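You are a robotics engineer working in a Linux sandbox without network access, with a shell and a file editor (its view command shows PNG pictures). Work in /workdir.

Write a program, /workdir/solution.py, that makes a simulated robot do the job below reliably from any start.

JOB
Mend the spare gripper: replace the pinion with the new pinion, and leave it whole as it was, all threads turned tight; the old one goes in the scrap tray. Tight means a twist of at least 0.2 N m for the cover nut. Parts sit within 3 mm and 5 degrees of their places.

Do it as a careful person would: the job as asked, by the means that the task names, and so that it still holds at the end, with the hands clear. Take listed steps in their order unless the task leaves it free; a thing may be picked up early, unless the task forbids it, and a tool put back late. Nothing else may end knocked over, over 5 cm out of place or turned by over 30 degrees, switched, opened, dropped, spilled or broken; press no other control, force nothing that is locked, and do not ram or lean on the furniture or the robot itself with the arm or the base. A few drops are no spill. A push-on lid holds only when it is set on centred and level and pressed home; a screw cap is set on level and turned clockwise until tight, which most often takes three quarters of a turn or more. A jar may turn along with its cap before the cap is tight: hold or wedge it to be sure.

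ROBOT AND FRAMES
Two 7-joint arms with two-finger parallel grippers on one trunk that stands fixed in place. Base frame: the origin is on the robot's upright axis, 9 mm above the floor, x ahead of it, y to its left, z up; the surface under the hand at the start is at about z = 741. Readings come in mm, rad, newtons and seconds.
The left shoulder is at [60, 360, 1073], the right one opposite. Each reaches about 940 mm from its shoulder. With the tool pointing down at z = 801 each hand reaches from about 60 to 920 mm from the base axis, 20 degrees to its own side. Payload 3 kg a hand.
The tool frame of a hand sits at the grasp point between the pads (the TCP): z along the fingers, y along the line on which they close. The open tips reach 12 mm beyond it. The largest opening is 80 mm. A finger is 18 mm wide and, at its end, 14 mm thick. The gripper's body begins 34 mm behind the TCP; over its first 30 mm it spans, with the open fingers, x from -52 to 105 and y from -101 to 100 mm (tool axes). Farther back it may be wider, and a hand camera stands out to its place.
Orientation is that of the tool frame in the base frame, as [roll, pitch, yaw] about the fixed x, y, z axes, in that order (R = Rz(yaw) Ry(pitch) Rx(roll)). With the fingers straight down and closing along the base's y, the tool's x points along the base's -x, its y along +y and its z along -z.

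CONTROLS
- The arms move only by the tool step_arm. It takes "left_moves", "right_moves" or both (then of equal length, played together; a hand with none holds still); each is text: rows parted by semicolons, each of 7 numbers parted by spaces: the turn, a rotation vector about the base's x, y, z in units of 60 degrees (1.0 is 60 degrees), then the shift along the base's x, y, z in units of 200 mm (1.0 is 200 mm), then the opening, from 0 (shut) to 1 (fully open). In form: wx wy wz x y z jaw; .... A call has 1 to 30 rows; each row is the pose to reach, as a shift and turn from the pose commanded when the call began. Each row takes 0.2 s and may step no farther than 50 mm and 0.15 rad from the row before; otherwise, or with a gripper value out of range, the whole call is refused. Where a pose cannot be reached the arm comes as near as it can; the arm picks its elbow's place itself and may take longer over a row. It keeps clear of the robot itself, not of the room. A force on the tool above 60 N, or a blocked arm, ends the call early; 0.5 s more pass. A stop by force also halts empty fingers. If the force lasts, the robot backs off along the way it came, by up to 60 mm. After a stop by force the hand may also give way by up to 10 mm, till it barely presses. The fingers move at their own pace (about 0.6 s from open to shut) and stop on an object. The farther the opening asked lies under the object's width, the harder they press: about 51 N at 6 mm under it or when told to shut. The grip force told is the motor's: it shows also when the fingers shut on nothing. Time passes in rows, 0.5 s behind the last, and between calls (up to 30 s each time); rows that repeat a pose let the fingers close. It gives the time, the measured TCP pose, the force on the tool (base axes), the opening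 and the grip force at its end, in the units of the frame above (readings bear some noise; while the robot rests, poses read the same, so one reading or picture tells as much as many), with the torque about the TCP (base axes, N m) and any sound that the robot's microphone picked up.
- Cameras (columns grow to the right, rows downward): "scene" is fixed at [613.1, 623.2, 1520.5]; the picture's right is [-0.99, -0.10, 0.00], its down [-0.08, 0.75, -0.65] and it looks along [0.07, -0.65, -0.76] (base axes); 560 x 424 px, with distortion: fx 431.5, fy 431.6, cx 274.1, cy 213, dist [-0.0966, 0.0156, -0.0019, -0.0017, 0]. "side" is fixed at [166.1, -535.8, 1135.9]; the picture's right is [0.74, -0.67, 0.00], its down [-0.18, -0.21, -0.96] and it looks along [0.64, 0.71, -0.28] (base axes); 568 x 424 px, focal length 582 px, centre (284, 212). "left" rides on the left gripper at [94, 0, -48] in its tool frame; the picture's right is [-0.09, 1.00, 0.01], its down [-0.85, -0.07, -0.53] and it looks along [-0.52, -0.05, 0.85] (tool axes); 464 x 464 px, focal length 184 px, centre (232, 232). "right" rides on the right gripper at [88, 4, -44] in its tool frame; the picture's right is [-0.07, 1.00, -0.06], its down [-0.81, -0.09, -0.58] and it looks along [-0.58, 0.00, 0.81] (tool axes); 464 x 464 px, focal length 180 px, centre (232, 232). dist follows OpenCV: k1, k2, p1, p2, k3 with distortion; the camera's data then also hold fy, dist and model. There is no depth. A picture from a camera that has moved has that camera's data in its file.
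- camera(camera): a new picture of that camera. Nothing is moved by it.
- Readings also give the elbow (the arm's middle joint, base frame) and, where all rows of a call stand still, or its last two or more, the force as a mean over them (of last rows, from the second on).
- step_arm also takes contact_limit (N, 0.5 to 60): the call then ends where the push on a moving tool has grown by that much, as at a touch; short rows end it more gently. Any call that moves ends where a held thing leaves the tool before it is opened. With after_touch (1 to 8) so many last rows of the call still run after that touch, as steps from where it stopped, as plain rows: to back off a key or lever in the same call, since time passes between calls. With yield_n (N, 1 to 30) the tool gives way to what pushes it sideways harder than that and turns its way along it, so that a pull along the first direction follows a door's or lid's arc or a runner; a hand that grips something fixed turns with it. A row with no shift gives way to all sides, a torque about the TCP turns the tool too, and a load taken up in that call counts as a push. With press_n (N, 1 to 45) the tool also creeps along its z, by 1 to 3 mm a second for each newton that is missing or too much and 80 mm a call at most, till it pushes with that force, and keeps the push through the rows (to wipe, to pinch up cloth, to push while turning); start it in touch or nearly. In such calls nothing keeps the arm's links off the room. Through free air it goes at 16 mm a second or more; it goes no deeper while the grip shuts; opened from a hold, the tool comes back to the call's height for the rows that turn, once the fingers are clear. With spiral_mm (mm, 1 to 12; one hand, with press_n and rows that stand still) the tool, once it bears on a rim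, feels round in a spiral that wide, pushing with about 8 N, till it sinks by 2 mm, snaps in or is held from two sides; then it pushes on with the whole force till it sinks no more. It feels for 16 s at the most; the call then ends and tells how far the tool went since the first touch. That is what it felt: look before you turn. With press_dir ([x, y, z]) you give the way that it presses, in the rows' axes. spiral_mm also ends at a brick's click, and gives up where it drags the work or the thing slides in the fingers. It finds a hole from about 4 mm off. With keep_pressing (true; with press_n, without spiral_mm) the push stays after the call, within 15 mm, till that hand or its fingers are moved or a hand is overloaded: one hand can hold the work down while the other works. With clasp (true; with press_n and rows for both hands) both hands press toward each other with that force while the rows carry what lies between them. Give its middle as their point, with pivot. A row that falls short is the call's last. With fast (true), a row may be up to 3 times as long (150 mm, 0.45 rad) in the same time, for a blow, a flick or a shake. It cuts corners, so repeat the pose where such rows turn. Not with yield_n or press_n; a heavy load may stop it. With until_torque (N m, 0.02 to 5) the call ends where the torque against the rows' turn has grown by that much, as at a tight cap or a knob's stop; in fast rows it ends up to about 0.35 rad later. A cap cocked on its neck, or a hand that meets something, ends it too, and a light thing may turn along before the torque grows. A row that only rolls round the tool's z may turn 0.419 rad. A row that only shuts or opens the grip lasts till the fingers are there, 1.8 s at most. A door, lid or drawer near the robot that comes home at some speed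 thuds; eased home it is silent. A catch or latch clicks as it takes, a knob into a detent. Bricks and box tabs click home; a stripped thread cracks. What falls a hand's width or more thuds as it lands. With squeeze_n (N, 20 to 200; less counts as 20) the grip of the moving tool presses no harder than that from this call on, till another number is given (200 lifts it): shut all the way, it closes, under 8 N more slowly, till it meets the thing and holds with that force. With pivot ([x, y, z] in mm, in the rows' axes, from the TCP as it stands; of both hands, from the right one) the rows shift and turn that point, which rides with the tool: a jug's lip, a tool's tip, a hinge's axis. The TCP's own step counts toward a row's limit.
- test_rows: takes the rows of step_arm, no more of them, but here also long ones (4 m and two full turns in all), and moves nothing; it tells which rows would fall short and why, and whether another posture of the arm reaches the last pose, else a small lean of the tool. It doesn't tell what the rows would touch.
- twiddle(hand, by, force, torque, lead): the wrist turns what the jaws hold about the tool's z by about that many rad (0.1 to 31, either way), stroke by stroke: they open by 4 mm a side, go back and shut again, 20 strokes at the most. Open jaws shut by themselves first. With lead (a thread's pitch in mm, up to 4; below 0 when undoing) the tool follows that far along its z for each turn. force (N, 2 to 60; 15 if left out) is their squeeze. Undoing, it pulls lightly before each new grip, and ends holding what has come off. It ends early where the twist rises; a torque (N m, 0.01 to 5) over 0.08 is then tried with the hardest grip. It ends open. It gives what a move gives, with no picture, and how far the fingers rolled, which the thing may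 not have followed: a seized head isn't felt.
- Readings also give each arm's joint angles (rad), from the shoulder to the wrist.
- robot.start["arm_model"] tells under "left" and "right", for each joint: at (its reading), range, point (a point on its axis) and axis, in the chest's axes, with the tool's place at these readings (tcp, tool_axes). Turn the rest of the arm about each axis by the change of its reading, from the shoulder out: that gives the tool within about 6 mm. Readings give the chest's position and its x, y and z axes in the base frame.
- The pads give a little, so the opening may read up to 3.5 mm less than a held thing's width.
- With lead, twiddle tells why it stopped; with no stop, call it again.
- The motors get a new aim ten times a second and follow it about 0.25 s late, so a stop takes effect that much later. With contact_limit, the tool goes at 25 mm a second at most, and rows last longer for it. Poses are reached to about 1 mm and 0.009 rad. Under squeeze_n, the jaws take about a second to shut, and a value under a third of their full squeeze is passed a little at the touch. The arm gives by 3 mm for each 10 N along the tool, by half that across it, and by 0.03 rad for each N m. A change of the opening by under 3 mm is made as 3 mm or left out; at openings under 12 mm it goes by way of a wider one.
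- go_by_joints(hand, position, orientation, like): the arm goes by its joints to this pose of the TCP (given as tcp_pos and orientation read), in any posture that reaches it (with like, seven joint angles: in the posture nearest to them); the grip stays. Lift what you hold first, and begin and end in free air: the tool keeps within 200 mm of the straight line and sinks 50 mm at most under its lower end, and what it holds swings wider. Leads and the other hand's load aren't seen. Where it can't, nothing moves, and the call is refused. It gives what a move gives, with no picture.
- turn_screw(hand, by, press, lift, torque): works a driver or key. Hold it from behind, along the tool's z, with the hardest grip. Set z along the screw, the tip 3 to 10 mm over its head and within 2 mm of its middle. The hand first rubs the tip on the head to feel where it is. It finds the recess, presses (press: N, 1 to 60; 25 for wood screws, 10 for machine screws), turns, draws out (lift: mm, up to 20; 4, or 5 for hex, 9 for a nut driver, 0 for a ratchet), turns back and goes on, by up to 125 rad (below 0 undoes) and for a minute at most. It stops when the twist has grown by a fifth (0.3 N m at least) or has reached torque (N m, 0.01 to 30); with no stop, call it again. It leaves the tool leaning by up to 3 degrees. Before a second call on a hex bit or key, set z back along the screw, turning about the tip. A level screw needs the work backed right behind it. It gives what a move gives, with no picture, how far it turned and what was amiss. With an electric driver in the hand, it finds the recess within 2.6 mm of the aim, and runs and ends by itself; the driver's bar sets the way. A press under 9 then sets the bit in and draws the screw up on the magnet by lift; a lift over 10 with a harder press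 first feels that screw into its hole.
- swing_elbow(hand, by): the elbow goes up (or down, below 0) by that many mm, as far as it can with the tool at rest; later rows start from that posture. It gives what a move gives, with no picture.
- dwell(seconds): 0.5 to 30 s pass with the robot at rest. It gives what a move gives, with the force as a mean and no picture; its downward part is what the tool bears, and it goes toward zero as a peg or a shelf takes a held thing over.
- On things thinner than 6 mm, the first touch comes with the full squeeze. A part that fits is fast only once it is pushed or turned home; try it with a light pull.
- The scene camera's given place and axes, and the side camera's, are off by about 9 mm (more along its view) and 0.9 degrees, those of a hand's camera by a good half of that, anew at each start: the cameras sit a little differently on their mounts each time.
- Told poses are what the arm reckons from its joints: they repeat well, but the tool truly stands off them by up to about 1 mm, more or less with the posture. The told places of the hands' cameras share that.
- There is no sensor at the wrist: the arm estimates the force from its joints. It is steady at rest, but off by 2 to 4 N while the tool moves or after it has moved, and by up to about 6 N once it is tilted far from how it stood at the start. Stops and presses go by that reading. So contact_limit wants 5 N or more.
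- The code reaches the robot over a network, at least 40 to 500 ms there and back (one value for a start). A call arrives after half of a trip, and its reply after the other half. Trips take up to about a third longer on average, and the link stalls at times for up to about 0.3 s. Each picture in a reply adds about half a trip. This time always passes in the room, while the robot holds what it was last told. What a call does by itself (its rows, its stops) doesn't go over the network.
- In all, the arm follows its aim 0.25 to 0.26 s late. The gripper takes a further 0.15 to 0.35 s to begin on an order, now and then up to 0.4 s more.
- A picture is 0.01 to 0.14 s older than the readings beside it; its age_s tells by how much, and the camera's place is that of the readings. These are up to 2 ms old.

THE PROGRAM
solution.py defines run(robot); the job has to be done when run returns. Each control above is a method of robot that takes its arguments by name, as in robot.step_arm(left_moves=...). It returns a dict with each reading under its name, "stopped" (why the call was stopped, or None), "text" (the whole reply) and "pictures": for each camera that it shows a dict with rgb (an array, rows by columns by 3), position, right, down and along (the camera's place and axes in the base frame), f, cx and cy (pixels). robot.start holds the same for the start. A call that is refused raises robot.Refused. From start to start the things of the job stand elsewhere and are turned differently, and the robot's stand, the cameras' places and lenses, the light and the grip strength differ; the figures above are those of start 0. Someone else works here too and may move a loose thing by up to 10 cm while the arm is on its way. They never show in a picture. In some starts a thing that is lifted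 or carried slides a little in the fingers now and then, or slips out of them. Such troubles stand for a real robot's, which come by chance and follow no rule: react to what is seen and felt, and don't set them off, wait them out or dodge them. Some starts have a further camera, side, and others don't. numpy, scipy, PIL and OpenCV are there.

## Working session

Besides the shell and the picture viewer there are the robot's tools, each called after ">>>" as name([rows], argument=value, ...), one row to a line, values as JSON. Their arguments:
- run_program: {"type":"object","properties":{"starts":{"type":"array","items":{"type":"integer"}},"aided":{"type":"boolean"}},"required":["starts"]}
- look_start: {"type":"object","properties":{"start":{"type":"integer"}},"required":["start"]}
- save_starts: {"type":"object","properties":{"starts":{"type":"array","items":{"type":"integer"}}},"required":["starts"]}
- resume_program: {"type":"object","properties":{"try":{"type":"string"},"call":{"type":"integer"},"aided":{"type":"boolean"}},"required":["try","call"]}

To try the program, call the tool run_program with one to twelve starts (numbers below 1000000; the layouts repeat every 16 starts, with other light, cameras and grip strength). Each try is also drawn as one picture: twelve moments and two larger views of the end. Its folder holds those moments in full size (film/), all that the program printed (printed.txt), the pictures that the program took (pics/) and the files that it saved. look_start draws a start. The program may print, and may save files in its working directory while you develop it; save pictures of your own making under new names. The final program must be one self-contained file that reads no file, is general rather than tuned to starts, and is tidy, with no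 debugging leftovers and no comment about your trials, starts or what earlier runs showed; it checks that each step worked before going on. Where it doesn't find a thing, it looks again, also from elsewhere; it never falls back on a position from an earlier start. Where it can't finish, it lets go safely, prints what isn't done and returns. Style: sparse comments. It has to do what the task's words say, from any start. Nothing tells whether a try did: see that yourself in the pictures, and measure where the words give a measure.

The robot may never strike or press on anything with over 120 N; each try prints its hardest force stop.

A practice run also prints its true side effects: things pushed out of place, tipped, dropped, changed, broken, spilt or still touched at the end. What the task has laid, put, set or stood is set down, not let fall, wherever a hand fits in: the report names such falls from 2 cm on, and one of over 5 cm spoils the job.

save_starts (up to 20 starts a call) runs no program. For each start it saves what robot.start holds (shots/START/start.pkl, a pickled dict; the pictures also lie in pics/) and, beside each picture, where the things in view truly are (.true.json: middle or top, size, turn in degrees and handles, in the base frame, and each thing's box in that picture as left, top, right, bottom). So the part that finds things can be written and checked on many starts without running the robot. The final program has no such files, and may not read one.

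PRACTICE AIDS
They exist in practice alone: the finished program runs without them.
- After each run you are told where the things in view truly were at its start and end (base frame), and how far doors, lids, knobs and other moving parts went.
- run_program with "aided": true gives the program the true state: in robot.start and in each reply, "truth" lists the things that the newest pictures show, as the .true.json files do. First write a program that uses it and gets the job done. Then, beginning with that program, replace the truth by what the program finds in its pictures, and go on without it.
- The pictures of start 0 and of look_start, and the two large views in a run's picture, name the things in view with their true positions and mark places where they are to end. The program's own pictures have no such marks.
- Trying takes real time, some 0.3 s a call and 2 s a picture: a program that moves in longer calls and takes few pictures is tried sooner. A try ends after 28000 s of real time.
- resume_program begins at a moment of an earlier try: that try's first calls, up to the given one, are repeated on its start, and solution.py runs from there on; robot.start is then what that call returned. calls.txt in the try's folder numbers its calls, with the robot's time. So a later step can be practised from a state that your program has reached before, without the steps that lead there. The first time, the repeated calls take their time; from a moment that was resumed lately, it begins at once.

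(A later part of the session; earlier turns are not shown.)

>>> run_program(starts=[32,33,34,35,36,37,38,39,40,41,42,43], aided=true)

```text
start 32: the program ran to its end; ended at 1348 s after 644 calls; force stops 0; side effects: none; picture: runs/021_start32/film.png
truly, at the start (base frame, mm): new pinion middle [771.0, -201.0, 753.0], turned 56.0 degrees; gear cover middle [704.0, 82.0, 814.0], turned -97.0 degrees; cover nut middle [710.0, 135.0, 818.0], turned 62.0 degrees; cover nut middle [697.0, 29.0, 817.0], turned -97.0 degrees; scrap tray inside top [765.0, 286.0, 745.0], turned -100.0 degrees; scrap tray middle [765.0, 286.0, 755.0], turned -100.0 degrees
truly, at the end (base frame, mm): new pinion middle [704.0, 82.0, 801.0], turned 53.0 degrees; gear cover middle [704.0, 82.0, 814.0], turned -97.0 degrees; cover nut middle [710.0, 135.0, 817.0], turned -13.0 degrees; cover nut middle [697.0, 29.0, 817.0], turned -154.0 degrees; pinion middle [766.0, 287.0, 757.0], turned -97.0 degrees; scrap tray inside top [765.0, 286.0, 745.0], turned -100.0 degrees
X let fall right cover nut [ -17.8 -175.3  -27.7]
Trouble: test drop
X let fall left cover nut [-58.2 124.  -19.7]
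Trouble: test drop
X let fall left cover nut [-0.1 53.7 19.3]
Trouble: test drop
The gripper is mended.

start 33: the program ran to its end; ended at 2625 s after 1294 calls; force stops 0; side effects: none; picture: runs/021_start33/film.png
truly, at the start (base frame, mm): new pinion middle [379.0, -340.0, 757.0], turned 132.0 degrees; gear cover middle [645.0, -155.0, 814.0], turned -96.0 degrees; cover nut middle [650.0, -105.0, 818.0], turned -179.0 degrees; cover nut middle [640.0, -204.0, 817.0], turned -96.0 degrees; scrap tray inside top [732.0, 120.0, 750.0], turned -97.0 degrees
truly, at the end (base frame, mm): new pinion middle [645.0, -154.0, 802.0], turned 144.0 degrees; gear cover middle [646.0, -155.0, 814.0], turned -96.0 degrees; cover nut middle [615.0, 40.0, 754.0], turned -70.0 degrees; cover nut middle [471.0, -65.0, 754.0], turned -158.0 degrees; pinion middle [733.0, 120.0, 761.0], turned -97.0 degrees; scrap tray inside top [733.0, 120.0, 750.0], turned -97.0 degrees
X let fall right cover nut [ -12.3 -109.    -3.4]
Trouble: test drop
X let fall old pinion [0.1 0.1 8.8]
Trouble: test drop
Trouble: the old pinion lies where it cannot be gripped
X let fall right cover nut [-12.  -95.9  13.6]
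Trouble: test drop
Trouble: the right cover nut could not be gripped
Trouble: the right cover nut could not be gripped
Trouble: the right cover nut could not be gripped
Trouble: the right cover nut could not be gripped
Not done: tighten the right cover nut, tighten the left cover nut

start 34: the program ran to its end; ended at 940 s after 425 calls; force stops 0; side effects: none; picture: runs/021_start34/film.png
truly, at the start (base frame, mm): new pinion middle [612.0, -257.0, 762.0], turned 148.0 degrees; gear cover middle [641.0, -30.0, 817.0], turned -85.0 degrees; cover nut middle [637.0, 17.0, 821.0], turned -116.0 degrees; cover nut middle [645.0, -78.0, 821.0], turned -78.0 degrees; scrap tray inside top [623.0, 233.0, 755.0], turned -105.0 degrees; scrap tray middle [623.0, 233.0, 765.0], turned -105.0 degrees
truly, at the end (base frame, mm): 
X let fall left cover nut [-54.1 123.1 -21.8]
Trouble: test drop
X let fall cover [-89.1  41.8   2.1]
Trouble: test drop
X let fall right cover nut [-96.9 -56.1   0.5]
Trouble: test drop
Trouble: the right cover nut lies where it cannot be gripped
Trouble: the right cover nut lies where it cannot be gripped
Trouble: the right cover nut lies where it cannot be gripped
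Trouble: the right cover nut lies where it cannot be gripped
Not done: tighten the right cover nut, tighten the left cover nut

start 35: the program ran to its end; ended at 1019 s after 456 calls; force stops 0; side effects: none; picture: runs/021_start35/film.png
truly, at the start (base frame, mm): new pinion middle [842.0, -313.0, 765.0], turned 180.0 degrees; gear cover middle [697.0, -84.0, 828.0], turned -90.0 degrees; cover nut middle [697.0, -29.0, 833.0], turned 106.0 degrees; cover nut middle [696.0, -139.0, 831.0], turned -90.0 degrees; scrap tray inside top [680.0, 144.0, 757.0], turned -54.0 degrees; scrap tray middle [680.0, 144.0, 766.0], turned -54.0 degrees
truly, at the end (base frame, mm): new pinion middle [842.0, -313.0, 765.0], turned 180.0 degrees; gear cover middle [518.0, -385.0, 764.0], turned -110.0 degrees; cover nut middle [577.0, 96.0, 762.0], turned 68.0 degrees; cover nut middle [682.0, -279.0, 762.0], turned -55.0 degrees; pinion middle [488.0, -69.0, 767.0], turned 67.0 degrees; scrap tray inside top [680.0, 144.0, 757.0], turned -54.0 degrees; scrap tray middle [680.0, 144.0, 766.0], turned -54.0 degrees
X let fall left cover nut [-98.6 154.9 -35.1]
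Trouble: test drop
X let fall cover [-78.5 -79.   12.4]
Trouble: test drop
X let fall old pinion [-3.1 33.8 24. ]
Trouble: test drop
Trouble: the right arm did not get there: it fell short
Trouble in backing off: the right arm did not get there: it fell short
Trouble: the right arm did not get there: it fell short
Trouble in backing off: the right arm did not get there: it fell short
Trouble: the right arm did not get there: it fell short
Trouble in backing off: the right arm did not get there: it fell short
Trouble: the right arm did not get there: it fell short
Trouble in backing off: the right arm did not get there: it fell short
Trouble in backing off: the right arm did not get there: it fell short
Not done: scrap the old pinion, fit the new pinion, fit the cover, tighten the right cover nut, tighten the left cover nut

start 36: the program ran to its end; ended at 674 s after 322 calls; force stops 0; side effects: none; picture: runs/021_start36/film.png
truly, at the start (base frame, mm): new pinion middle [742.0, -132.0, 760.0], turned -56.0 degrees; gear cover middle [657.0, 19.0, 819.0], turned -88.0 degrees; cover nut middle [655.0, 71.0, 823.0], turned -88.0 degrees; cover nut middle [658.0, -33.0, 825.0], turned -141.0 degrees; scrap tray inside top [572.0, 173.0, 753.0], turned -73.0 degrees; scrap tray middle [572.0, 173.0, 762.0], turned -73.0 degrees; gripper leaflet middle [887.0, 143.0, 888.0], turned -76.0 degrees
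truly, at the end (base frame, mm): new pinion middle [742.0, -132.0, 760.0], turned -56.0 degrees; gear cover middle [657.0, 19.0, 819.0], turned -88.0 degrees; cover nut middle [599.0, 75.0, 757.0], turned -130.0 degrees; cover nut middle [657.0, -176.0, 757.0], turned -27.0 degrees; scrap tray inside top [570.0, 178.0, 753.0], turned -75.0 degrees; scrap tray middle [570.0, 178.0, 762.0], turned -75.0 degrees
X let fall left cover nut [-101.5   51.4    0.1]
Trouble: test drop
Trouble: the left cover nut lies where it cannot be gripped
Trouble: the left cover nut lies where it cannot be gripped
Trouble: the left cover nut lies where it cannot be gripped
Trouble: the left cover nut lies where it cannot be gripped
Not done: take off the left cover nut, take off the cover, scrap the old pinion, fit the new pinion, fit the cover, tighten the right cover nut, tighten the left cover nut

start 37: the program ran to its end; ended at 1587 s after 652 calls; force stops 0; side effects: none; picture: runs/021_start37/film.png
truly, at the start (base frame, mm): new pinion middle [723.0, -248.0, 759.0], turned 107.0 degrees; gear cover middle [687.0, -81.0, 814.0], turned -97.0 degrees; cover nut middle [692.0, -33.0, 818.0], turned -179.0 degrees; cover nut middle [681.0, -130.0, 818.0], turned -83.0 degrees; scrap tray inside top [617.0, 168.0, 752.0], turned -82.0 degrees; scrap tray middle [617.0, 168.0, 761.0], turned -82.0 degrees
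truly, at the end (base frame, mm): new pinion middle [687.0, -81.0, 802.0], turned 173.0 degrees; gear cover middle [687.0, -82.0, 814.0], turned -97.0 degrees; cover nut middle [692.0, -33.0, 817.0], turned -76.0 degrees; cover nut middle [681.0, -130.0, 817.0], turned -153.0 degrees; pinion middle [617.0, 169.0, 763.0], turned -96.0 degrees; scrap tray inside top [617.0, 168.0, 752.0], turned -82.0 degrees; scrap tray middle [617.0, 168.0, 761.0], turned -82.0 degrees
X let fall right cover nut [ -16.7 -144.9  -35.7]
Trouble: test drop
X let fall new pinion [ 20.  -57.2  24.1]
Trouble: test drop
X let fall cover [-111.4 -116.    -0.7]
Trouble: test drop
The gripper is mended.

start 38: the program ran to its end; ended at 1635 s after 774 calls; force stops 0; side effects: none; picture: runs/021_start38/film.png
truly, at the start (base frame, mm): new pinion middle [775.0, -233.0, 763.0], turned 4.0 degrees; gear cover middle [672.0, -35.0, 824.0], turned -94.0 degrees; cover nut middle [676.0, 18.0, 829.0], turned -60.0 degrees; cover nut middle [668.0, -89.0, 829.0], turned 119.0 degrees; scrap tray inside top [748.0, 178.0, 755.0], turned -107.0 degrees; scrap tray middle [748.0, 178.0, 765.0], turned -107.0 degrees
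truly, at the end (base frame, mm): new pinion middle [673.0, -35.0, 811.0], turned 116.0 degrees; gear cover middle [673.0, -35.0, 824.0], turned -94.0 degrees; cover nut middle [676.0, 18.0, 827.0], turned -29.0 degrees; cover nut middle [668.0, -89.0, 827.0], turned -19.0 degrees; pinion middle [750.0, 178.0, 767.0], turned -93.0 degrees; scrap tray inside top [749.0, 178.0, 755.0], turned -107.0 degrees
X let fall cover [-78.5 -98.    6.9]
Trouble: test drop
X let fall new pinion [ 54.4 -89.5  11. ]
Trouble: test drop
X let fall left cover nut [-50.1 122.  -16.6]
Trouble: test drop
The gripper is mended.

start 39: the program ran to its end; ended at 792 s after 343 calls; force stops 0; side effects: none; picture: runs/021_start39/film.png
truly, at the start (base frame, mm): new pinion middle [531.0, -232.0, 753.0], turned -109.0 degrees; gear cover middle [728.0, -81.0, 810.0], turned -96.0 degrees; cover nut middle [733.0, -31.0, 814.0], turned -96.0 degrees; cover nut middle [722.0, -132.0, 815.0], turned -77.0 degrees; scrap tray inside top [757.0, 117.0, 745.0], turned -84.0 degrees; scrap tray middle [757.0, 117.0, 754.0], turned -84.0 degrees
truly, at the end (base frame, mm): new pinion middle [531.0, -232.0, 753.0], turned -109.0 degrees; gear cover middle [503.0, -82.0, 752.0], turned -97.0 degrees; cover nut middle [637.0, 98.0, 750.0], turned -20.0 degrees; cover nut middle [667.0, -262.0, 750.0], turned 94.0 degrees; pinion middle [491.0, 59.0, 753.0], turned 168.0 degrees; scrap tray inside top [757.0, 117.0, 745.0], turned -84.0 degrees; scrap tray middle [757.0, 117.0, 754.0], turned -84.0 degrees
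X let fall old pinion [ 2.8 84.4 23.2]
Trouble: test drop
Trouble: the right arm did not get there: it fell short
Trouble in backing off: the right arm did not get there: it fell short
Trouble: the right arm did not get there: it fell short
Trouble in backing off: the right arm did not get there: it fell short
Trouble: the right arm did not get there: it fell short
Trouble in backing off: the right arm did not get there: it fell short
Trouble: the right arm did not get there: it fell short
Trouble in backing off: the right arm did not get there: it fell short
Trouble in backing off: the right arm did not get there: it fell short
Not done: scrap the old pinion, fit the new pinion, fit the cover, tighten the right cover nut, tighten the left cover nut

start 40: the program ran to its end; ended at 1774 s after 833 calls; force stops 0; side effects: none; picture: runs/021_start40/film.png
truly, at the start (base frame, mm): new pinion middle [609.0, -225.0, 759.0], turned 150.0 degrees; gear cover middle [697.0, -25.0, 817.0], turned -84.0 degrees; cover nut middle [692.0, 26.0, 821.0], turned -84.0 degrees; cover nut middle [702.0, -76.0, 821.0], turned -84.0 degrees; scrap tray inside top [613.0, 269.0, 751.0], turned -65.0 degrees; scrap tray middle [613.0, 269.0, 761.0], turned -65.0 degrees; gripper leaflet middle [918.0, -134.0, 886.0], turned -96.0 degrees
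truly, at the end (base frame, mm): new pinion middle [697.0, -25.0, 804.0], turned 156.0 degrees; gear cover middle [697.0, -25.0, 817.0], turned -84.0 degrees; cover nut middle [692.0, 26.0, 821.0], turned 32.0 degrees; cover nut middle [702.0, -76.0, 821.0], turned -41.0 degrees; pinion middle [614.0, 269.0, 763.0], turned -104.0 degrees; scrap tray inside top [613.0, 269.0, 751.0], turned -65.0 degrees; scrap tray middle [613.0, 269.0, 761.0], turned -65.0 degrees
X let fall right cover nut [ -20.7 -193.7  -42.6]
Trouble: test drop
X let fall cover [-120.4    5.2    1.3]
Trouble: test drop
X let fall left cover nut [-34.4  93.4  16.8]
Trouble: test drop
The gripper is mended.

start 41: the program ran to its end; ended at 1948 s after 864 calls; force stops 0; side effects: none; picture: runs/021_start41/film.png
truly, at the start (base frame, mm): new pinion middle [657.0, -96.0, 768.0], turned 23.0 degrees; gear cover middle [801.0, 112.0, 830.0], turned -83.0 degrees; cover nut middle [795.0, 166.0, 833.0], turned -83.0 degrees; cover nut middle [807.0, 58.0, 833.0], turned -83.0 degrees; scrap tray inside top [825.0, 404.0, 760.0], turned -128.0 degrees
truly, at the end (base frame, mm): new pinion middle [801.0, 112.0, 816.0], turned 36.0 degrees; gear cover middle [801.0, 111.0, 830.0], turned -83.0 degrees; cover nut middle [795.0, 166.0, 833.0], turned -128.0 degrees; cover nut middle [807.0, 58.0, 833.0], turned 17.0 degrees; pinion middle [827.0, 403.0, 772.0], turned -91.0 degrees; scrap tray inside top [826.0, 404.0, 760.0], turned -128.0 degrees
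X let fall left cover nut [-21.8 198.7 -45.6]
Trouble: test drop
X let fall cover [-90.   94.1   3. ]
Trouble: test drop
X let fall right cover nut [-45.6 -67.1  18.5]
Trouble: test drop
The gripper is mended.

start 42: the program ran to its end; ended at 807 s after 403 calls; force stops 0; side effects: none; picture: runs/021_start42/film.png
truly, at the start (base frame, mm): new pinion middle [754.0, -375.0, 767.0], turned 178.0 degrees; gear cover middle [753.0, -95.0, 828.0], turned -92.0 degrees; cover nut middle [754.0, -41.0, 832.0], turned -92.0 degrees; cover nut middle [751.0, -149.0, 832.0], turned -92.0 degrees; scrap tray inside top [859.0, 134.0, 759.0], turned -69.0 degrees; scrap tray middle [859.0, 134.0, 769.0], turned -69.0 degrees
truly, at the end (base frame, mm): new pinion middle [754.0, -375.0, 767.0], turned 178.0 degrees; gear cover middle [603.0, -260.0, 766.0], turned -92.0 degrees; cover nut middle [664.0, 84.0, 764.0], turned 134.0 degrees; cover nut middle [737.0, -290.0, 764.0], turned 170.0 degrees; pinion middle [742.0, 131.0, 767.0], turned -105.0 degrees; scrap tray inside top [859.0, 134.0, 759.0], turned -69.0 degrees
X let fall left cover nut [-39.8 105.9  14.4]
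Trouble: test drop
Trouble: the old pinion lies where it cannot be gripped
Trouble: the old pinion could not be set into the scrap tray
Trouble: the old pinion could not be set into the scrap tray
Trouble: the old pinion could not be set into the scrap tray
Trouble: the old pinion could not be set into the scrap tray
Not done: scrap the old pinion, fit the new pinion, fit the cover, tighten the right cover nut, tighten the left cover nut

start 43: the program ran to its end; ended at 1080 s after 433 calls; force stops 1, the hardest at 155 N; side effects: none; picture: runs/021_start43/film.png
truly, at the start (base frame, mm): new pinion middle [583.0, -98.0, 771.0], turned 105.0 degrees; gear cover middle [637.0, 15.0, 829.0], turned -91.0 degrees; cover nut middle [637.0, 66.0, 832.0], turned -91.0 degrees; cover nut middle [636.0, -36.0, 832.0], turned -91.0 degrees; scrap tray inside top [659.0, 293.0, 764.0], turned -113.0 degrees; scrap tray middle [659.0, 293.0, 773.0], turned -113.0 degrees
truly, at the end (base frame, mm): new pinion middle [518.0, 287.0, 771.0], turned 71.0 degrees; gear cover middle [412.0, 15.0, 771.0], turned -91.0 degrees; cover nut middle [547.0, 195.0, 768.0], turned -146.0 degrees; cover nut middle [621.0, -180.0, 768.0], turned 160.0 degrees; pinion middle [660.0, 293.0, 775.0], turned -90.0 degrees; scrap tray inside top [660.0, 293.0, 764.0], turned -113.0 degrees; scrap tray middle [660.0, 293.0, 773.0], turned -113.0 degrees
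X let fall new pinion [-28.4 -63.5  22.3]
Trouble: test drop
Trouble: the new pinion slipped out of the fingers
Trouble: the left arm did not get there: stopped in row 1 (left hand): the arm was blocked (forearm on something outside); the commanded pose is now the measured one
Trouble in backing off: the left arm did not get there: stopped in row 1 (left hand): the arm was blocked (forearm on something outside); the commanded pose is now the measured one
Trouble: the left arm did not get there: stopped in row 1 (left hand): the arm was blocked (forearm on something outside); the commanded pose is now the measured one
Trouble in backing off: the left arm did not get there: stopped in row 1 (left hand): the arm was blocked (forearm on something outside); the commanded pose is now the measured one
Trouble: the left arm did not get there: stopped in row 19 (left hand): the force on the tool passed its limit at 155 N (the readings are from after the stop); the commanded pose is now the measured one
Not done: fit the new pinion, fit the cover, tighten the right cover nut, tighten the left cover nut
```

```bash
cd /workdir/runs && ls 021_start43 021_start43/film | head -40; f(){ grep -v "< match\|< sits\|spot_tray" $1/log.txt | grep -m1 -B$3 -A$4 "$2" | cut -c1-300; echo ======; }; f 021_start43 "forearm" 32 1; f 021_start35 "fell short" 22 1;  f 021_start39 "fell short" 14 1
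```

```text
021_start43:
calls.txt
film
film.png
job.pkl
log.txt
pics
printed.txt
shots.pkl
solution.py

021_start43/film:
00_0s.png
01_43s.png
02_84s.png
03_117s.png
04_172s.png
05_245s.png
06_345s.png
07_481s.png
08_669s.png
09_802s.png
10_940s.png
11_1080s.png
 336     < set_down left, [456.8 164.7 759.9] = True
 340       TRUE V54 new pinion [452, 169, 773] y99 t126
 344    < locate left, new pinion = True
 344    < upright_grasp left, new pinion, 0.00 = None
 345       ~ left {} every row is in reach None F None T None w None
 345    < any_grasp left, new pinion = P([449.1 168.2 780.6] [  0.  -22.1 177.4])
 349    < grip left, new pinion, P([449.1 168.2 780.6] [  0.  -22.1 177.4]), 43.21, 9 = True
 349    > put_aside left, [left, right] t=830
 349     < free_spot new pinion, [ 489.8   70.1 1073. ], [left, right], 60 = [456.8 164.7 759.9]
 350        ~ left {} left hand would fall short: row 12, 13 (row 12: joint 7 at its end (1 is at the shoulder); short by 1.0 mm and 0.942 rad; another posture of the arm reaches the last pose) None F None T None w None
 351        ~ left {} every row is in reach None F None T None w None
 352        ~ left {} stopped in row 11 (left hand): the held thing left the tool; the commanded pose is now the measured one [453.6, 166.2, 799.1] F [0.1, 0.3, 0.5] T [-0.08, -0.11, 0.05] w 0.0
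 352      ! set_down Failed('the new pinion slipped out of the fingers')
 352     ! put_aside Failed('the new pinion slipped out of the fingers')
 352    ! pick Failed('the new pinion slipped out of the fingers')
 352   ! fit Failed('the new pinion slipped out of the fingers')
Trouble: the new pinion slipped out of the fingers
 352  > make_safe  t=834
 355  > fit new pinion, -13.50, 30 t=841
 355   > find new pinion t=841
 357      TRUE V57 new pinion [450, 181, 773] y168 t126
 363    < sightings new pinion, [V57, V58, V59, V60], arr = [[451.1 180.8 774.7], [823.3  95.6 784.3], [854.8  30.4 773.6]]
 369    < locate left, new pinion, [451.1 180.8 774.7] = True
 369   > pick new pinion, [636.8  14.7 818.9] t=896
 375    < locate left, new pinion = True
 375    < upright_grasp left, new pinion, 0.00 = None
 376       ~ left {} every row is in reach None F None T None w None
 376    < any_grasp left, new pinion = P([449.1 179.7 781. ] [   0.   -29.8 -131.2])
 380    < grip left, new pinion, P([449.1 179.7 781. ] [   0.   -29.8 -131.2]), 43.21, 9 = True
 380    > put_aside left, [left, right] t=919
 380     < free_spot new pinion, [ 489.8   70.1 1073. ], [left, right], 60 = [456.8 164.7 759.9]
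 381        ~ left {} every row is in reach None F None T None w None
 382        ~ left {} the left forearm leant on something, up to 68 N | stopped in row 1 (left hand): the arm was blocked (forearm on something outside); the commanded pose is now the measured one [448.8, 180.9, 791.4] F [1.9, -0.1, -0.2] T [-0.23, -0.17, 0.01] w 31.6
 382      ! set_down Failed('the left arm did not get there: stopped in row 1 (left hand): the arm was blocked (forearm on something outside); the commanded pose is now the measured one')
======
 419    < locate right, old pinion = True
 420       ~ right {} every row is in reach None F None T None w None
 420    < any_grasp right, old pinion = P([490.5 -68.9 772.2] [ -0.  -29.8   0.2])
 424    < grip right, old pinion, P([490.5 -68.9 772.2] [ -0.  -29.8   0.2]), 45.93, 9 = True
 424    > put_aside right, [left, right] t=971
 424     < free_spot old pinion, [ 489.9  -69.8 1073. ], [left, right], 60 = [486.6 -69.1 752.3]
 425        ~ right {} every row is in reach None F None T None w None
 427         ~ right {'contact_limit': 6.0} stopped in row 14 (right hand): touch [490.3, -68.6, 771.9] F [-2.3, -0.5, 1.9] T [0.1, -0.12, 0.0] w 34.4
 427      < lower right, P([490.6 -69.1 773.4] [  0.  -29.8  -0.5]) = -1.47
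 429     < set_down right, [486.6 -69.1 752.3] = True
 432       TRUE V79 pinion [487, -68, 767] y66 t114
 436    < locate right, old pinion = True
 437       ~ right {} every row is in reach None F None T None w None
 437    < any_grasp right, old pinion = P([490.6 -67.8 771.6] [  0.  -29.8  -0.2])
 441    < grip right, old pinion, P([490.6 -67.8 771.6] [  0.  -29.8  -0.2]), 45.93, 9 = True
 441    > put_aside right, [left, right] t=999
 441     < free_spot old pinion, [ 489.9  -69.8 1073. ], [left, right], 60 = [486.6 -69.1 752.3]
 442        ~ right {} every row is in reach None F None T None w None
 444         ~ right {'contact_limit': 6.0} stopped in row 14 (right hand): touch [490.7, -69.7, 771.5] F [-1.8, -0.5, 3.0] T [0.07, 0.01, -0.05] w 34.4
 444      < lower right, P([490.5 -69.1 773.5] [  0.  -29.8  -0.5]) = -1.97
 446     < set_down right, [486.6 -69.1 752.3] = True
 448       ~ right {} right hand out of reach, approached as far as the arm can: row 5 (row 5: joint 5, 6 at its end (1 is at the shoulder); short by 7.0 mm and 0.157 rad) [491.1, -74.8, 818.3] F [-2.6, 1.7, 1.6] T [-0.17, -0.16, 0.02] w 79.9
 448     ! locate Failed('the right arm did not get there: it fell short')
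 448    ! pick Failed('the right arm did not get there: it fell short')
======
 310    < locate right, old pinion, [732.  -58.4 801.7] = True
 310   > find_tray  t=729
 313   > pick old pinion, [757.7 115.9 762.4] t=738
 320    < locate right, old pinion = True
 321       ~ right {} every row is in reach None F None T None w None
 321    < any_grasp right, old pinion = P([729.5 -59.5 816.7] [  0.  -29.8  33.6])
 325    < grip right, old pinion, P([729.5 -59.5 816.7] [  0.  -29.8  33.6]), 42.98, 9 = True
 325    > put_aside right, [left, right] t=763
 325     < free_spot old pinion, [ 489.9  -69.9 1073. ], [left, right], 60 = [487.4  67.9 742.4]
 326        ~ right {} every row is in reach None F None T None w None
 328         ~ right {'contact_limit': 6.0} stopped in row 14 (right hand): touch [487.6, 83.5, 759.8] F [-0.8, -1.2, 0.6] T [-0.13, 0.19, -0.06] w 31.9
 328      < lower right, P([487.7  83.3 760.9] [ 0.  55.  83.6]) = -1.06
 330     < set_down right, [487.4  67.9 742.4] = True
 331       ~ right {} right hand out of reach, approached as far as the arm can: row 3 (row 3: the arm would meet the other arm; short by 30.0 mm and 0.017 rad) [487.4, 81.2, 875.2] F [-1.1, -1.4, 1.2] T [0.07, 0.24, -0.16] w 41.8
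 331     ! locate Failed('the right arm did not get there: it fell short')
 331    ! pick Failed('the right arm did not get there: it fell short')
======
```

View /workdir/runs/021_start43/film.png

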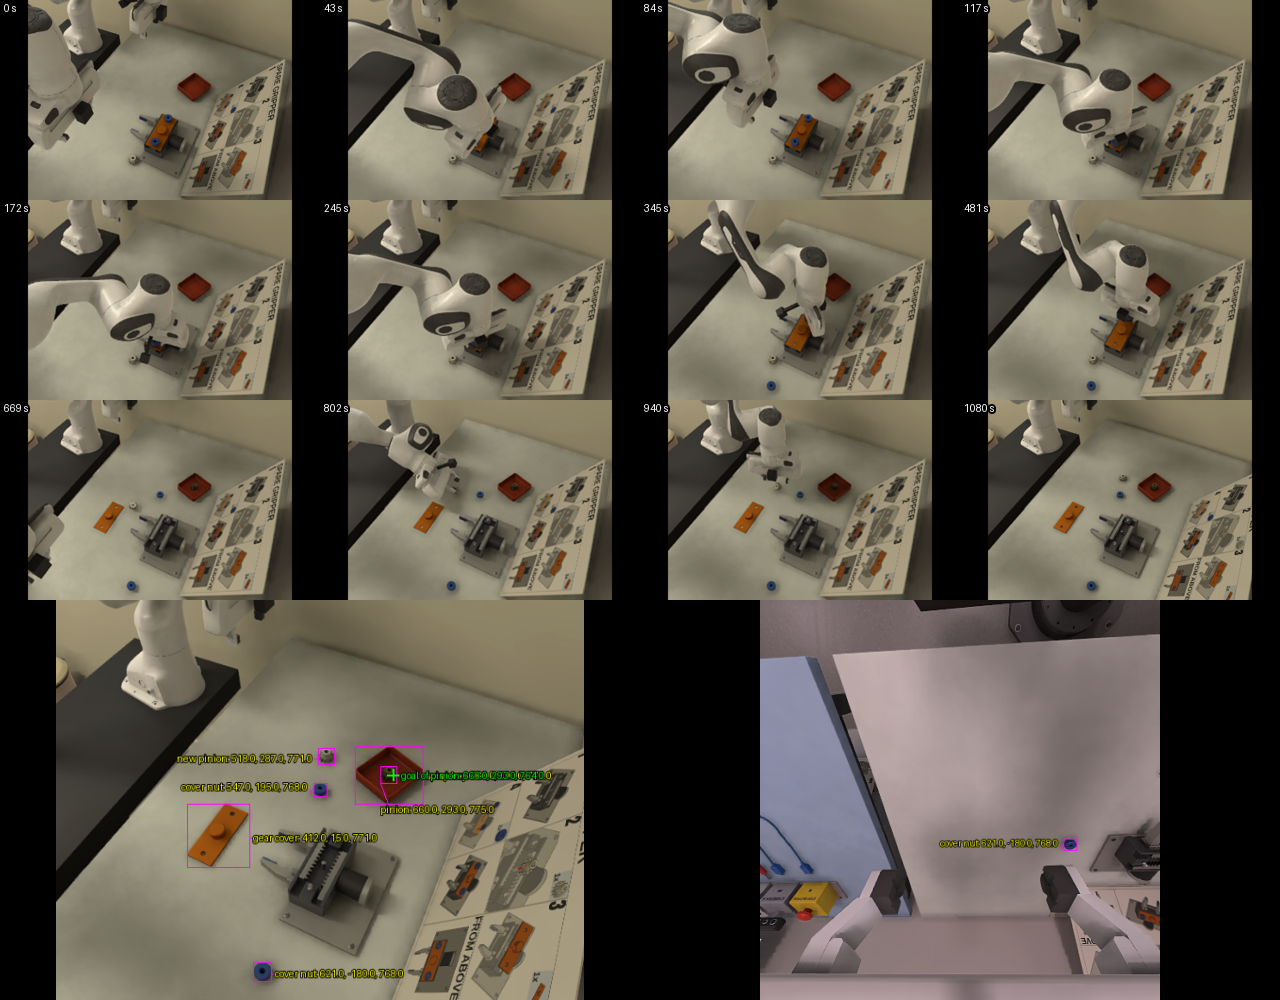

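```bash
cd /workdir/dev; ls; wc -l src/*.py; cat src/a_geom.py src/d_arm.py
```

```text
a.png
base0.py
build.py
cal.pkl
debug.py
drops.pkl
ed.py
lib.py
m_scene0.png
m_scene1.png
m_side0.png
m_side1.png
mont.py
o2.txt
src
src_v1
t.py
t1.py
t2.py
t3.py
t4.py
t5.py
t6.py
t7.py
t_dims.py
t_fix.py
tracelist.py
tru.py
vis.py
wire.py
x_drop.py
x_let.py
x_twist.py
  125 src/a_geom.py
  265 src/b_vision.py
  152 src/c_parts.py
  147 src/d_arm.py
  467 src/e_bench.py
  234 src/f_job.py
 1390 total
"""Replace the pinion of the spare gripper and close it up again. Lengths are in mm."""
import itertools
import math

import cv2
import numpy as np
from scipy import ndimage
from scipy.spatial.transform import Rotation

UP = np.array([0.0, 0.0, 1.0])
FLIP = np.diag([-1.0, 1.0, -1.0])


class Failed(Exception):
    """A step cannot be finished."""


# ---------------------------------------------------------------- geometry

def vec(*values):
    return np.array(values, float)


def norm(v):
    return float(np.linalg.norm(v))


def unit(v):
    return np.asarray(v, float) / max(norm(v), 1e-9)


def flat(v):
    return vec(v[0], v[1], 0)


def at_height(p, z):
    return vec(p[0], p[1], z)


def heading(v):
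    return math.atan2(v[1], v[0])


def toward(angle):
    return vec(math.cos(angle), math.sin(angle), 0)


def wrap(angle, period=2 * math.pi):
    return (angle + period / 2) % period - period / 2


def turn(rotvec):
    return cv2.Rodrigues(np.array(rotvec, float))[0]


def turn_of(R):
    return Rotation.from_matrix(R).as_rotvec()


def about_z(angle):
    return turn(angle * UP)


def between(a, b):
    """The shortest turn that takes direction a to direction b."""
    axis = np.cross(a, b)
    return turn(unit(axis) * math.atan2(norm(axis), a @ b))


def leaning(yaw, lean=0.0):
    """Fingers down and leaning away from the camera; at yaw 0 that is on the robot's side."""
    return about_z(yaw) @ turn((0, -lean, 0)) @ FLIP


class Pose:
    def __init__(self, p=(0, 0, 0), R=None):
        self.p = np.array(p, float)
        self.R = np.eye(3) if R is None else R

    def __call__(self, points):
        return np.asarray(points, float) @ self.R.T + self.p

    def __mul__(self, other):
        return Pose(self(other.p), self.R @ other.R)

    def inverse(self):
        return Pose(-self.p @ self.R, self.R.T)

    def local(self, points):
        return (np.asarray(points, float) - self.p) @ self.R

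    def shifted(self, shift):
        return Pose(self.p + shift, self.R)

    def angle_to(self, other):
        return math.acos(np.clip(((self.R * other.R).sum() - 1) / 2, -1, 1))

    @property
    def yaw(self):
        return math.atan2(-self.R[0, 1], self.R[1, 1])

    @property
    def tilt(self):
        return math.acos(np.clip(self.R[2, 2], -1, 1))


def ring(radius, z, count=48, y=0.0):
    a = np.arange(count) * 2 * math.pi / count
    return np.c_[radius * np.cos(a), y + radius * np.sin(a), np.full(count, float(z))]


def lathe(*profile):
    return np.vstack([ring(r, z) for r, z in profile])


def corners(low, high):
    return np.array(list(itertools.product(*zip(low, high))), float)


def box_cloud(low, high, step=7.0):
    """Points on the top and the sides of a box."""
    grid = np.stack(np.meshgrid(*(np.linspace(a, b, 2 + int((b - a) / step)) for a, b in zip(low, high))), -1)
    outer = np.ones(grid.shape[:3], bool)
    outer[1:-1, 1:-1, :-1] = False
    return grid[outer]


# ---------------------------------------------------------------- the arms

class Rig:
    """The robot and its latest readings."""

    def __init__(self, robot):
        self.robot, self.state = robot, robot.start

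    def call(self, control, **arguments):
        reply = getattr(self.robot, control)(**arguments)
        if "left_tcp_pos" in reply:
            self.state = reply
        return reply


class Arm:
    def __init__(self, rig, name):
        self.rig, self.name = rig, name
        self.side = 1 if name == "left" else -1
        self.shoulder = vec(*rig.state["chest position"]) + (60, 360 * self.side, 0)
        self.home = Pose(self.shoulder + (290, -70, -30), leaning(0))
        self.aim, self.jaw, self.posture = self.pose, 80.0, self.reading("joint angles")
        self.mount = self.frame = None
        self.part = self.grip = None

    def reading(self, key):
        return np.array(self.rig.state[f"{self.name}_{key}"], float)

    @property
    def pose(self):
        return Pose(self.reading("tcp_pos"), Rotation.from_euler("xyz", self.reading("orientation")).as_matrix())

    @property
    def width(self):
        return float(self.reading("width"))

    def outward(self, point):
        return heading(point - self.shoulder)

    def slack(self, pose):
        """How much farther the arm could stretch at this pose."""
        wrist = pose.p - 207 * pose.R[:, 2] - self.shoulder
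        axial = wrist @ pose.R[:, 2]
        return 719 - math.hypot(norm(wrist - axial * pose.R[:, 2]) - 88, axial)

    def roll(self, pose):
        """The wrist's turn away from the middle of its range."""
        return wrap(pose.yaw - self.outward(pose.p) + 0.92 * self.side)

    def reaches(self, pose, spare=8.0):
        return self.slack(pose) > spare and abs(self.roll(pose)) < 2.6

    def within_reach(self, pose, spare=12.0):
        inward = -toward(self.outward(pose.p))
        for pull in range(0, 400, 3):
            if self.slack(pose.shifted(pull * inward)) >= spare:
                return pose.shifted(pull * inward)
        raise Failed(f"the place is out of the {self.name} arm's reach")

    def route(self, start, goal, step=40.0, swing=0.14):
        """Poses along the straight way, turning the way round that the wrist allows."""
        spin = self.roll(goal) - self.roll(start) + wrap(self.outward(goal.p) - self.outward(start.p))
        lean = turn_of(about_z(-spin) @ goal.R @ start.R.T)
        count = math.ceil(max(norm(goal.p - start.p) / step, (abs(spin) + norm(lean)) / swing, 1))
        return [Pose(start.p + (goal.p - start.p) * t, about_z(spin * t) @ turn(lean * t) @ start.R)
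                for t in np.arange(1, count + 1) / count]

    def rows(self, poses):
        rows = [np.r_[turn_of(pose.R @ self.aim.R.T) * 3 / math.pi, (pose.p - self.aim.p) / 200, self.jaw / 80]
                for pose in poses]
        return {f"{self.name}_moves": "; ".join(" ".join(f"{value:.5f}" for value in row) for row in rows)}

    def first_in_reach(self, tools):
        """The first of the poses that the joints allow."""
        for tool in itertools.islice(tools, 25):
            way = self.route(self.aim, tool.shifted(40 * UP), 60, 0.3) + [tool]
            if "every row is in reach" in self.rig.call("test_rows", **self.rows(way[-30:]))["text"]:
                return tool
        return None

    def play(self, poses, **options):
        """Runs through the poses; gives the reason of an early stop, if there was one."""
        for first in range(0, len(poses), 30):
            start, chunk = self.aim, poses[first:first + 30]
            reply = self.rig.call("step_arm", **self.rows(chunk), **options)
            stopped, pose, self.aim = reply["stopped"], self.pose, chunk[-1]
            if stopped and "row's line" in reply["text"]:
                way = unit(self.aim.p - start.p)
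                self.aim = self.aim.shifted(way * ((pose.p - self.aim.p) @ way))
            elif stopped or "press_n" in options:
                self.aim = pose
            elif norm(pose.p - self.aim.p) > 4 or pose.angle_to(self.aim) > 0.07:
                stopped, self.aim = "it fell short", pose
            if self.part and self.width < 8:
                part, self.part = self.part, None
                part.pose, part.lost = pose * self.grip, True
                raise Failed(f"the {part.name} slipped out of the fingers")
            if stopped:
                return stopped
        return None

    def move(self, *goals, jaw=None, step=40.0):
        if jaw is not None:
            self.jaw = min(jaw, 80.0)
        poses = [self.aim]
        for start, goal in zip((self.aim,) + goals, goals):
            for pose in self.route(start, goal, step / 4, 0.035):
                if len(poses) > 1 and norm(pose.p - poses[-2].p) < step and pose.angle_to(poses[-2]) < 0.14:
                    poses.pop()
                poses.append(pose)
        trouble = self.play([self.within_reach(pose, 4) for pose in poses[1:]])
        if trouble:
            raise Failed(f"the {self.name} arm did not get there: {trouble}")
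        # Rows count from the commanded pose, which the readings only tell roughly.
        pose, aim = self.pose, self.aim
        self.aim = Pose(aim.p + 0.15 * (pose.p - aim.p), turn(0.15 * turn_of(pose.R @ aim.R.T)) @ aim.R)

    def set_jaw(self, opening, **options):
        self.jaw = min(opening, 80.0)
        for _ in range(3):
            self.play([self.aim] * 2, **options)
            if self.reading("finger_force") > 12 if opening == 0 else abs(self.width - self.jaw) < 3.2:
                break

    def shut(self, squeeze=200):
        self.set_jaw(0, squeeze_n=squeeze)

    def touch(self, goal, force=6.0, step=1.5):
        """Creeps toward the goal; tells whether something was met on the way."""
        return self.play(self.route(self.aim, goal, step), contact_limit=force) is not None

    def feel_round(self):
        self.play([self.aim] * 3, press_n=10, spiral_mm=4, press_dir=[0, 0, -1])

    def untangle(self):
        """Brings the arm back to its usual posture if it has drifted far from that."""
        if np.abs(self.reading("joint angles") - self.posture)[[0, 2, 4]].max() > 1.6:
            self.move(self.home.shifted((130, -130 * self.side, 0)))
            self.rig.call("go_by_joints", hand=self.name, position=self.reading("tcp_pos").tolist(),
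                          orientation=self.reading("orientation").tolist(), like=self.posture.tolist())
            self.aim = self.pose

    def look(self):
        picture = self.rig.call("camera", camera=self.name)["pictures"][self.name]
        return View(picture, self.pose, self.width, self.mount)
```

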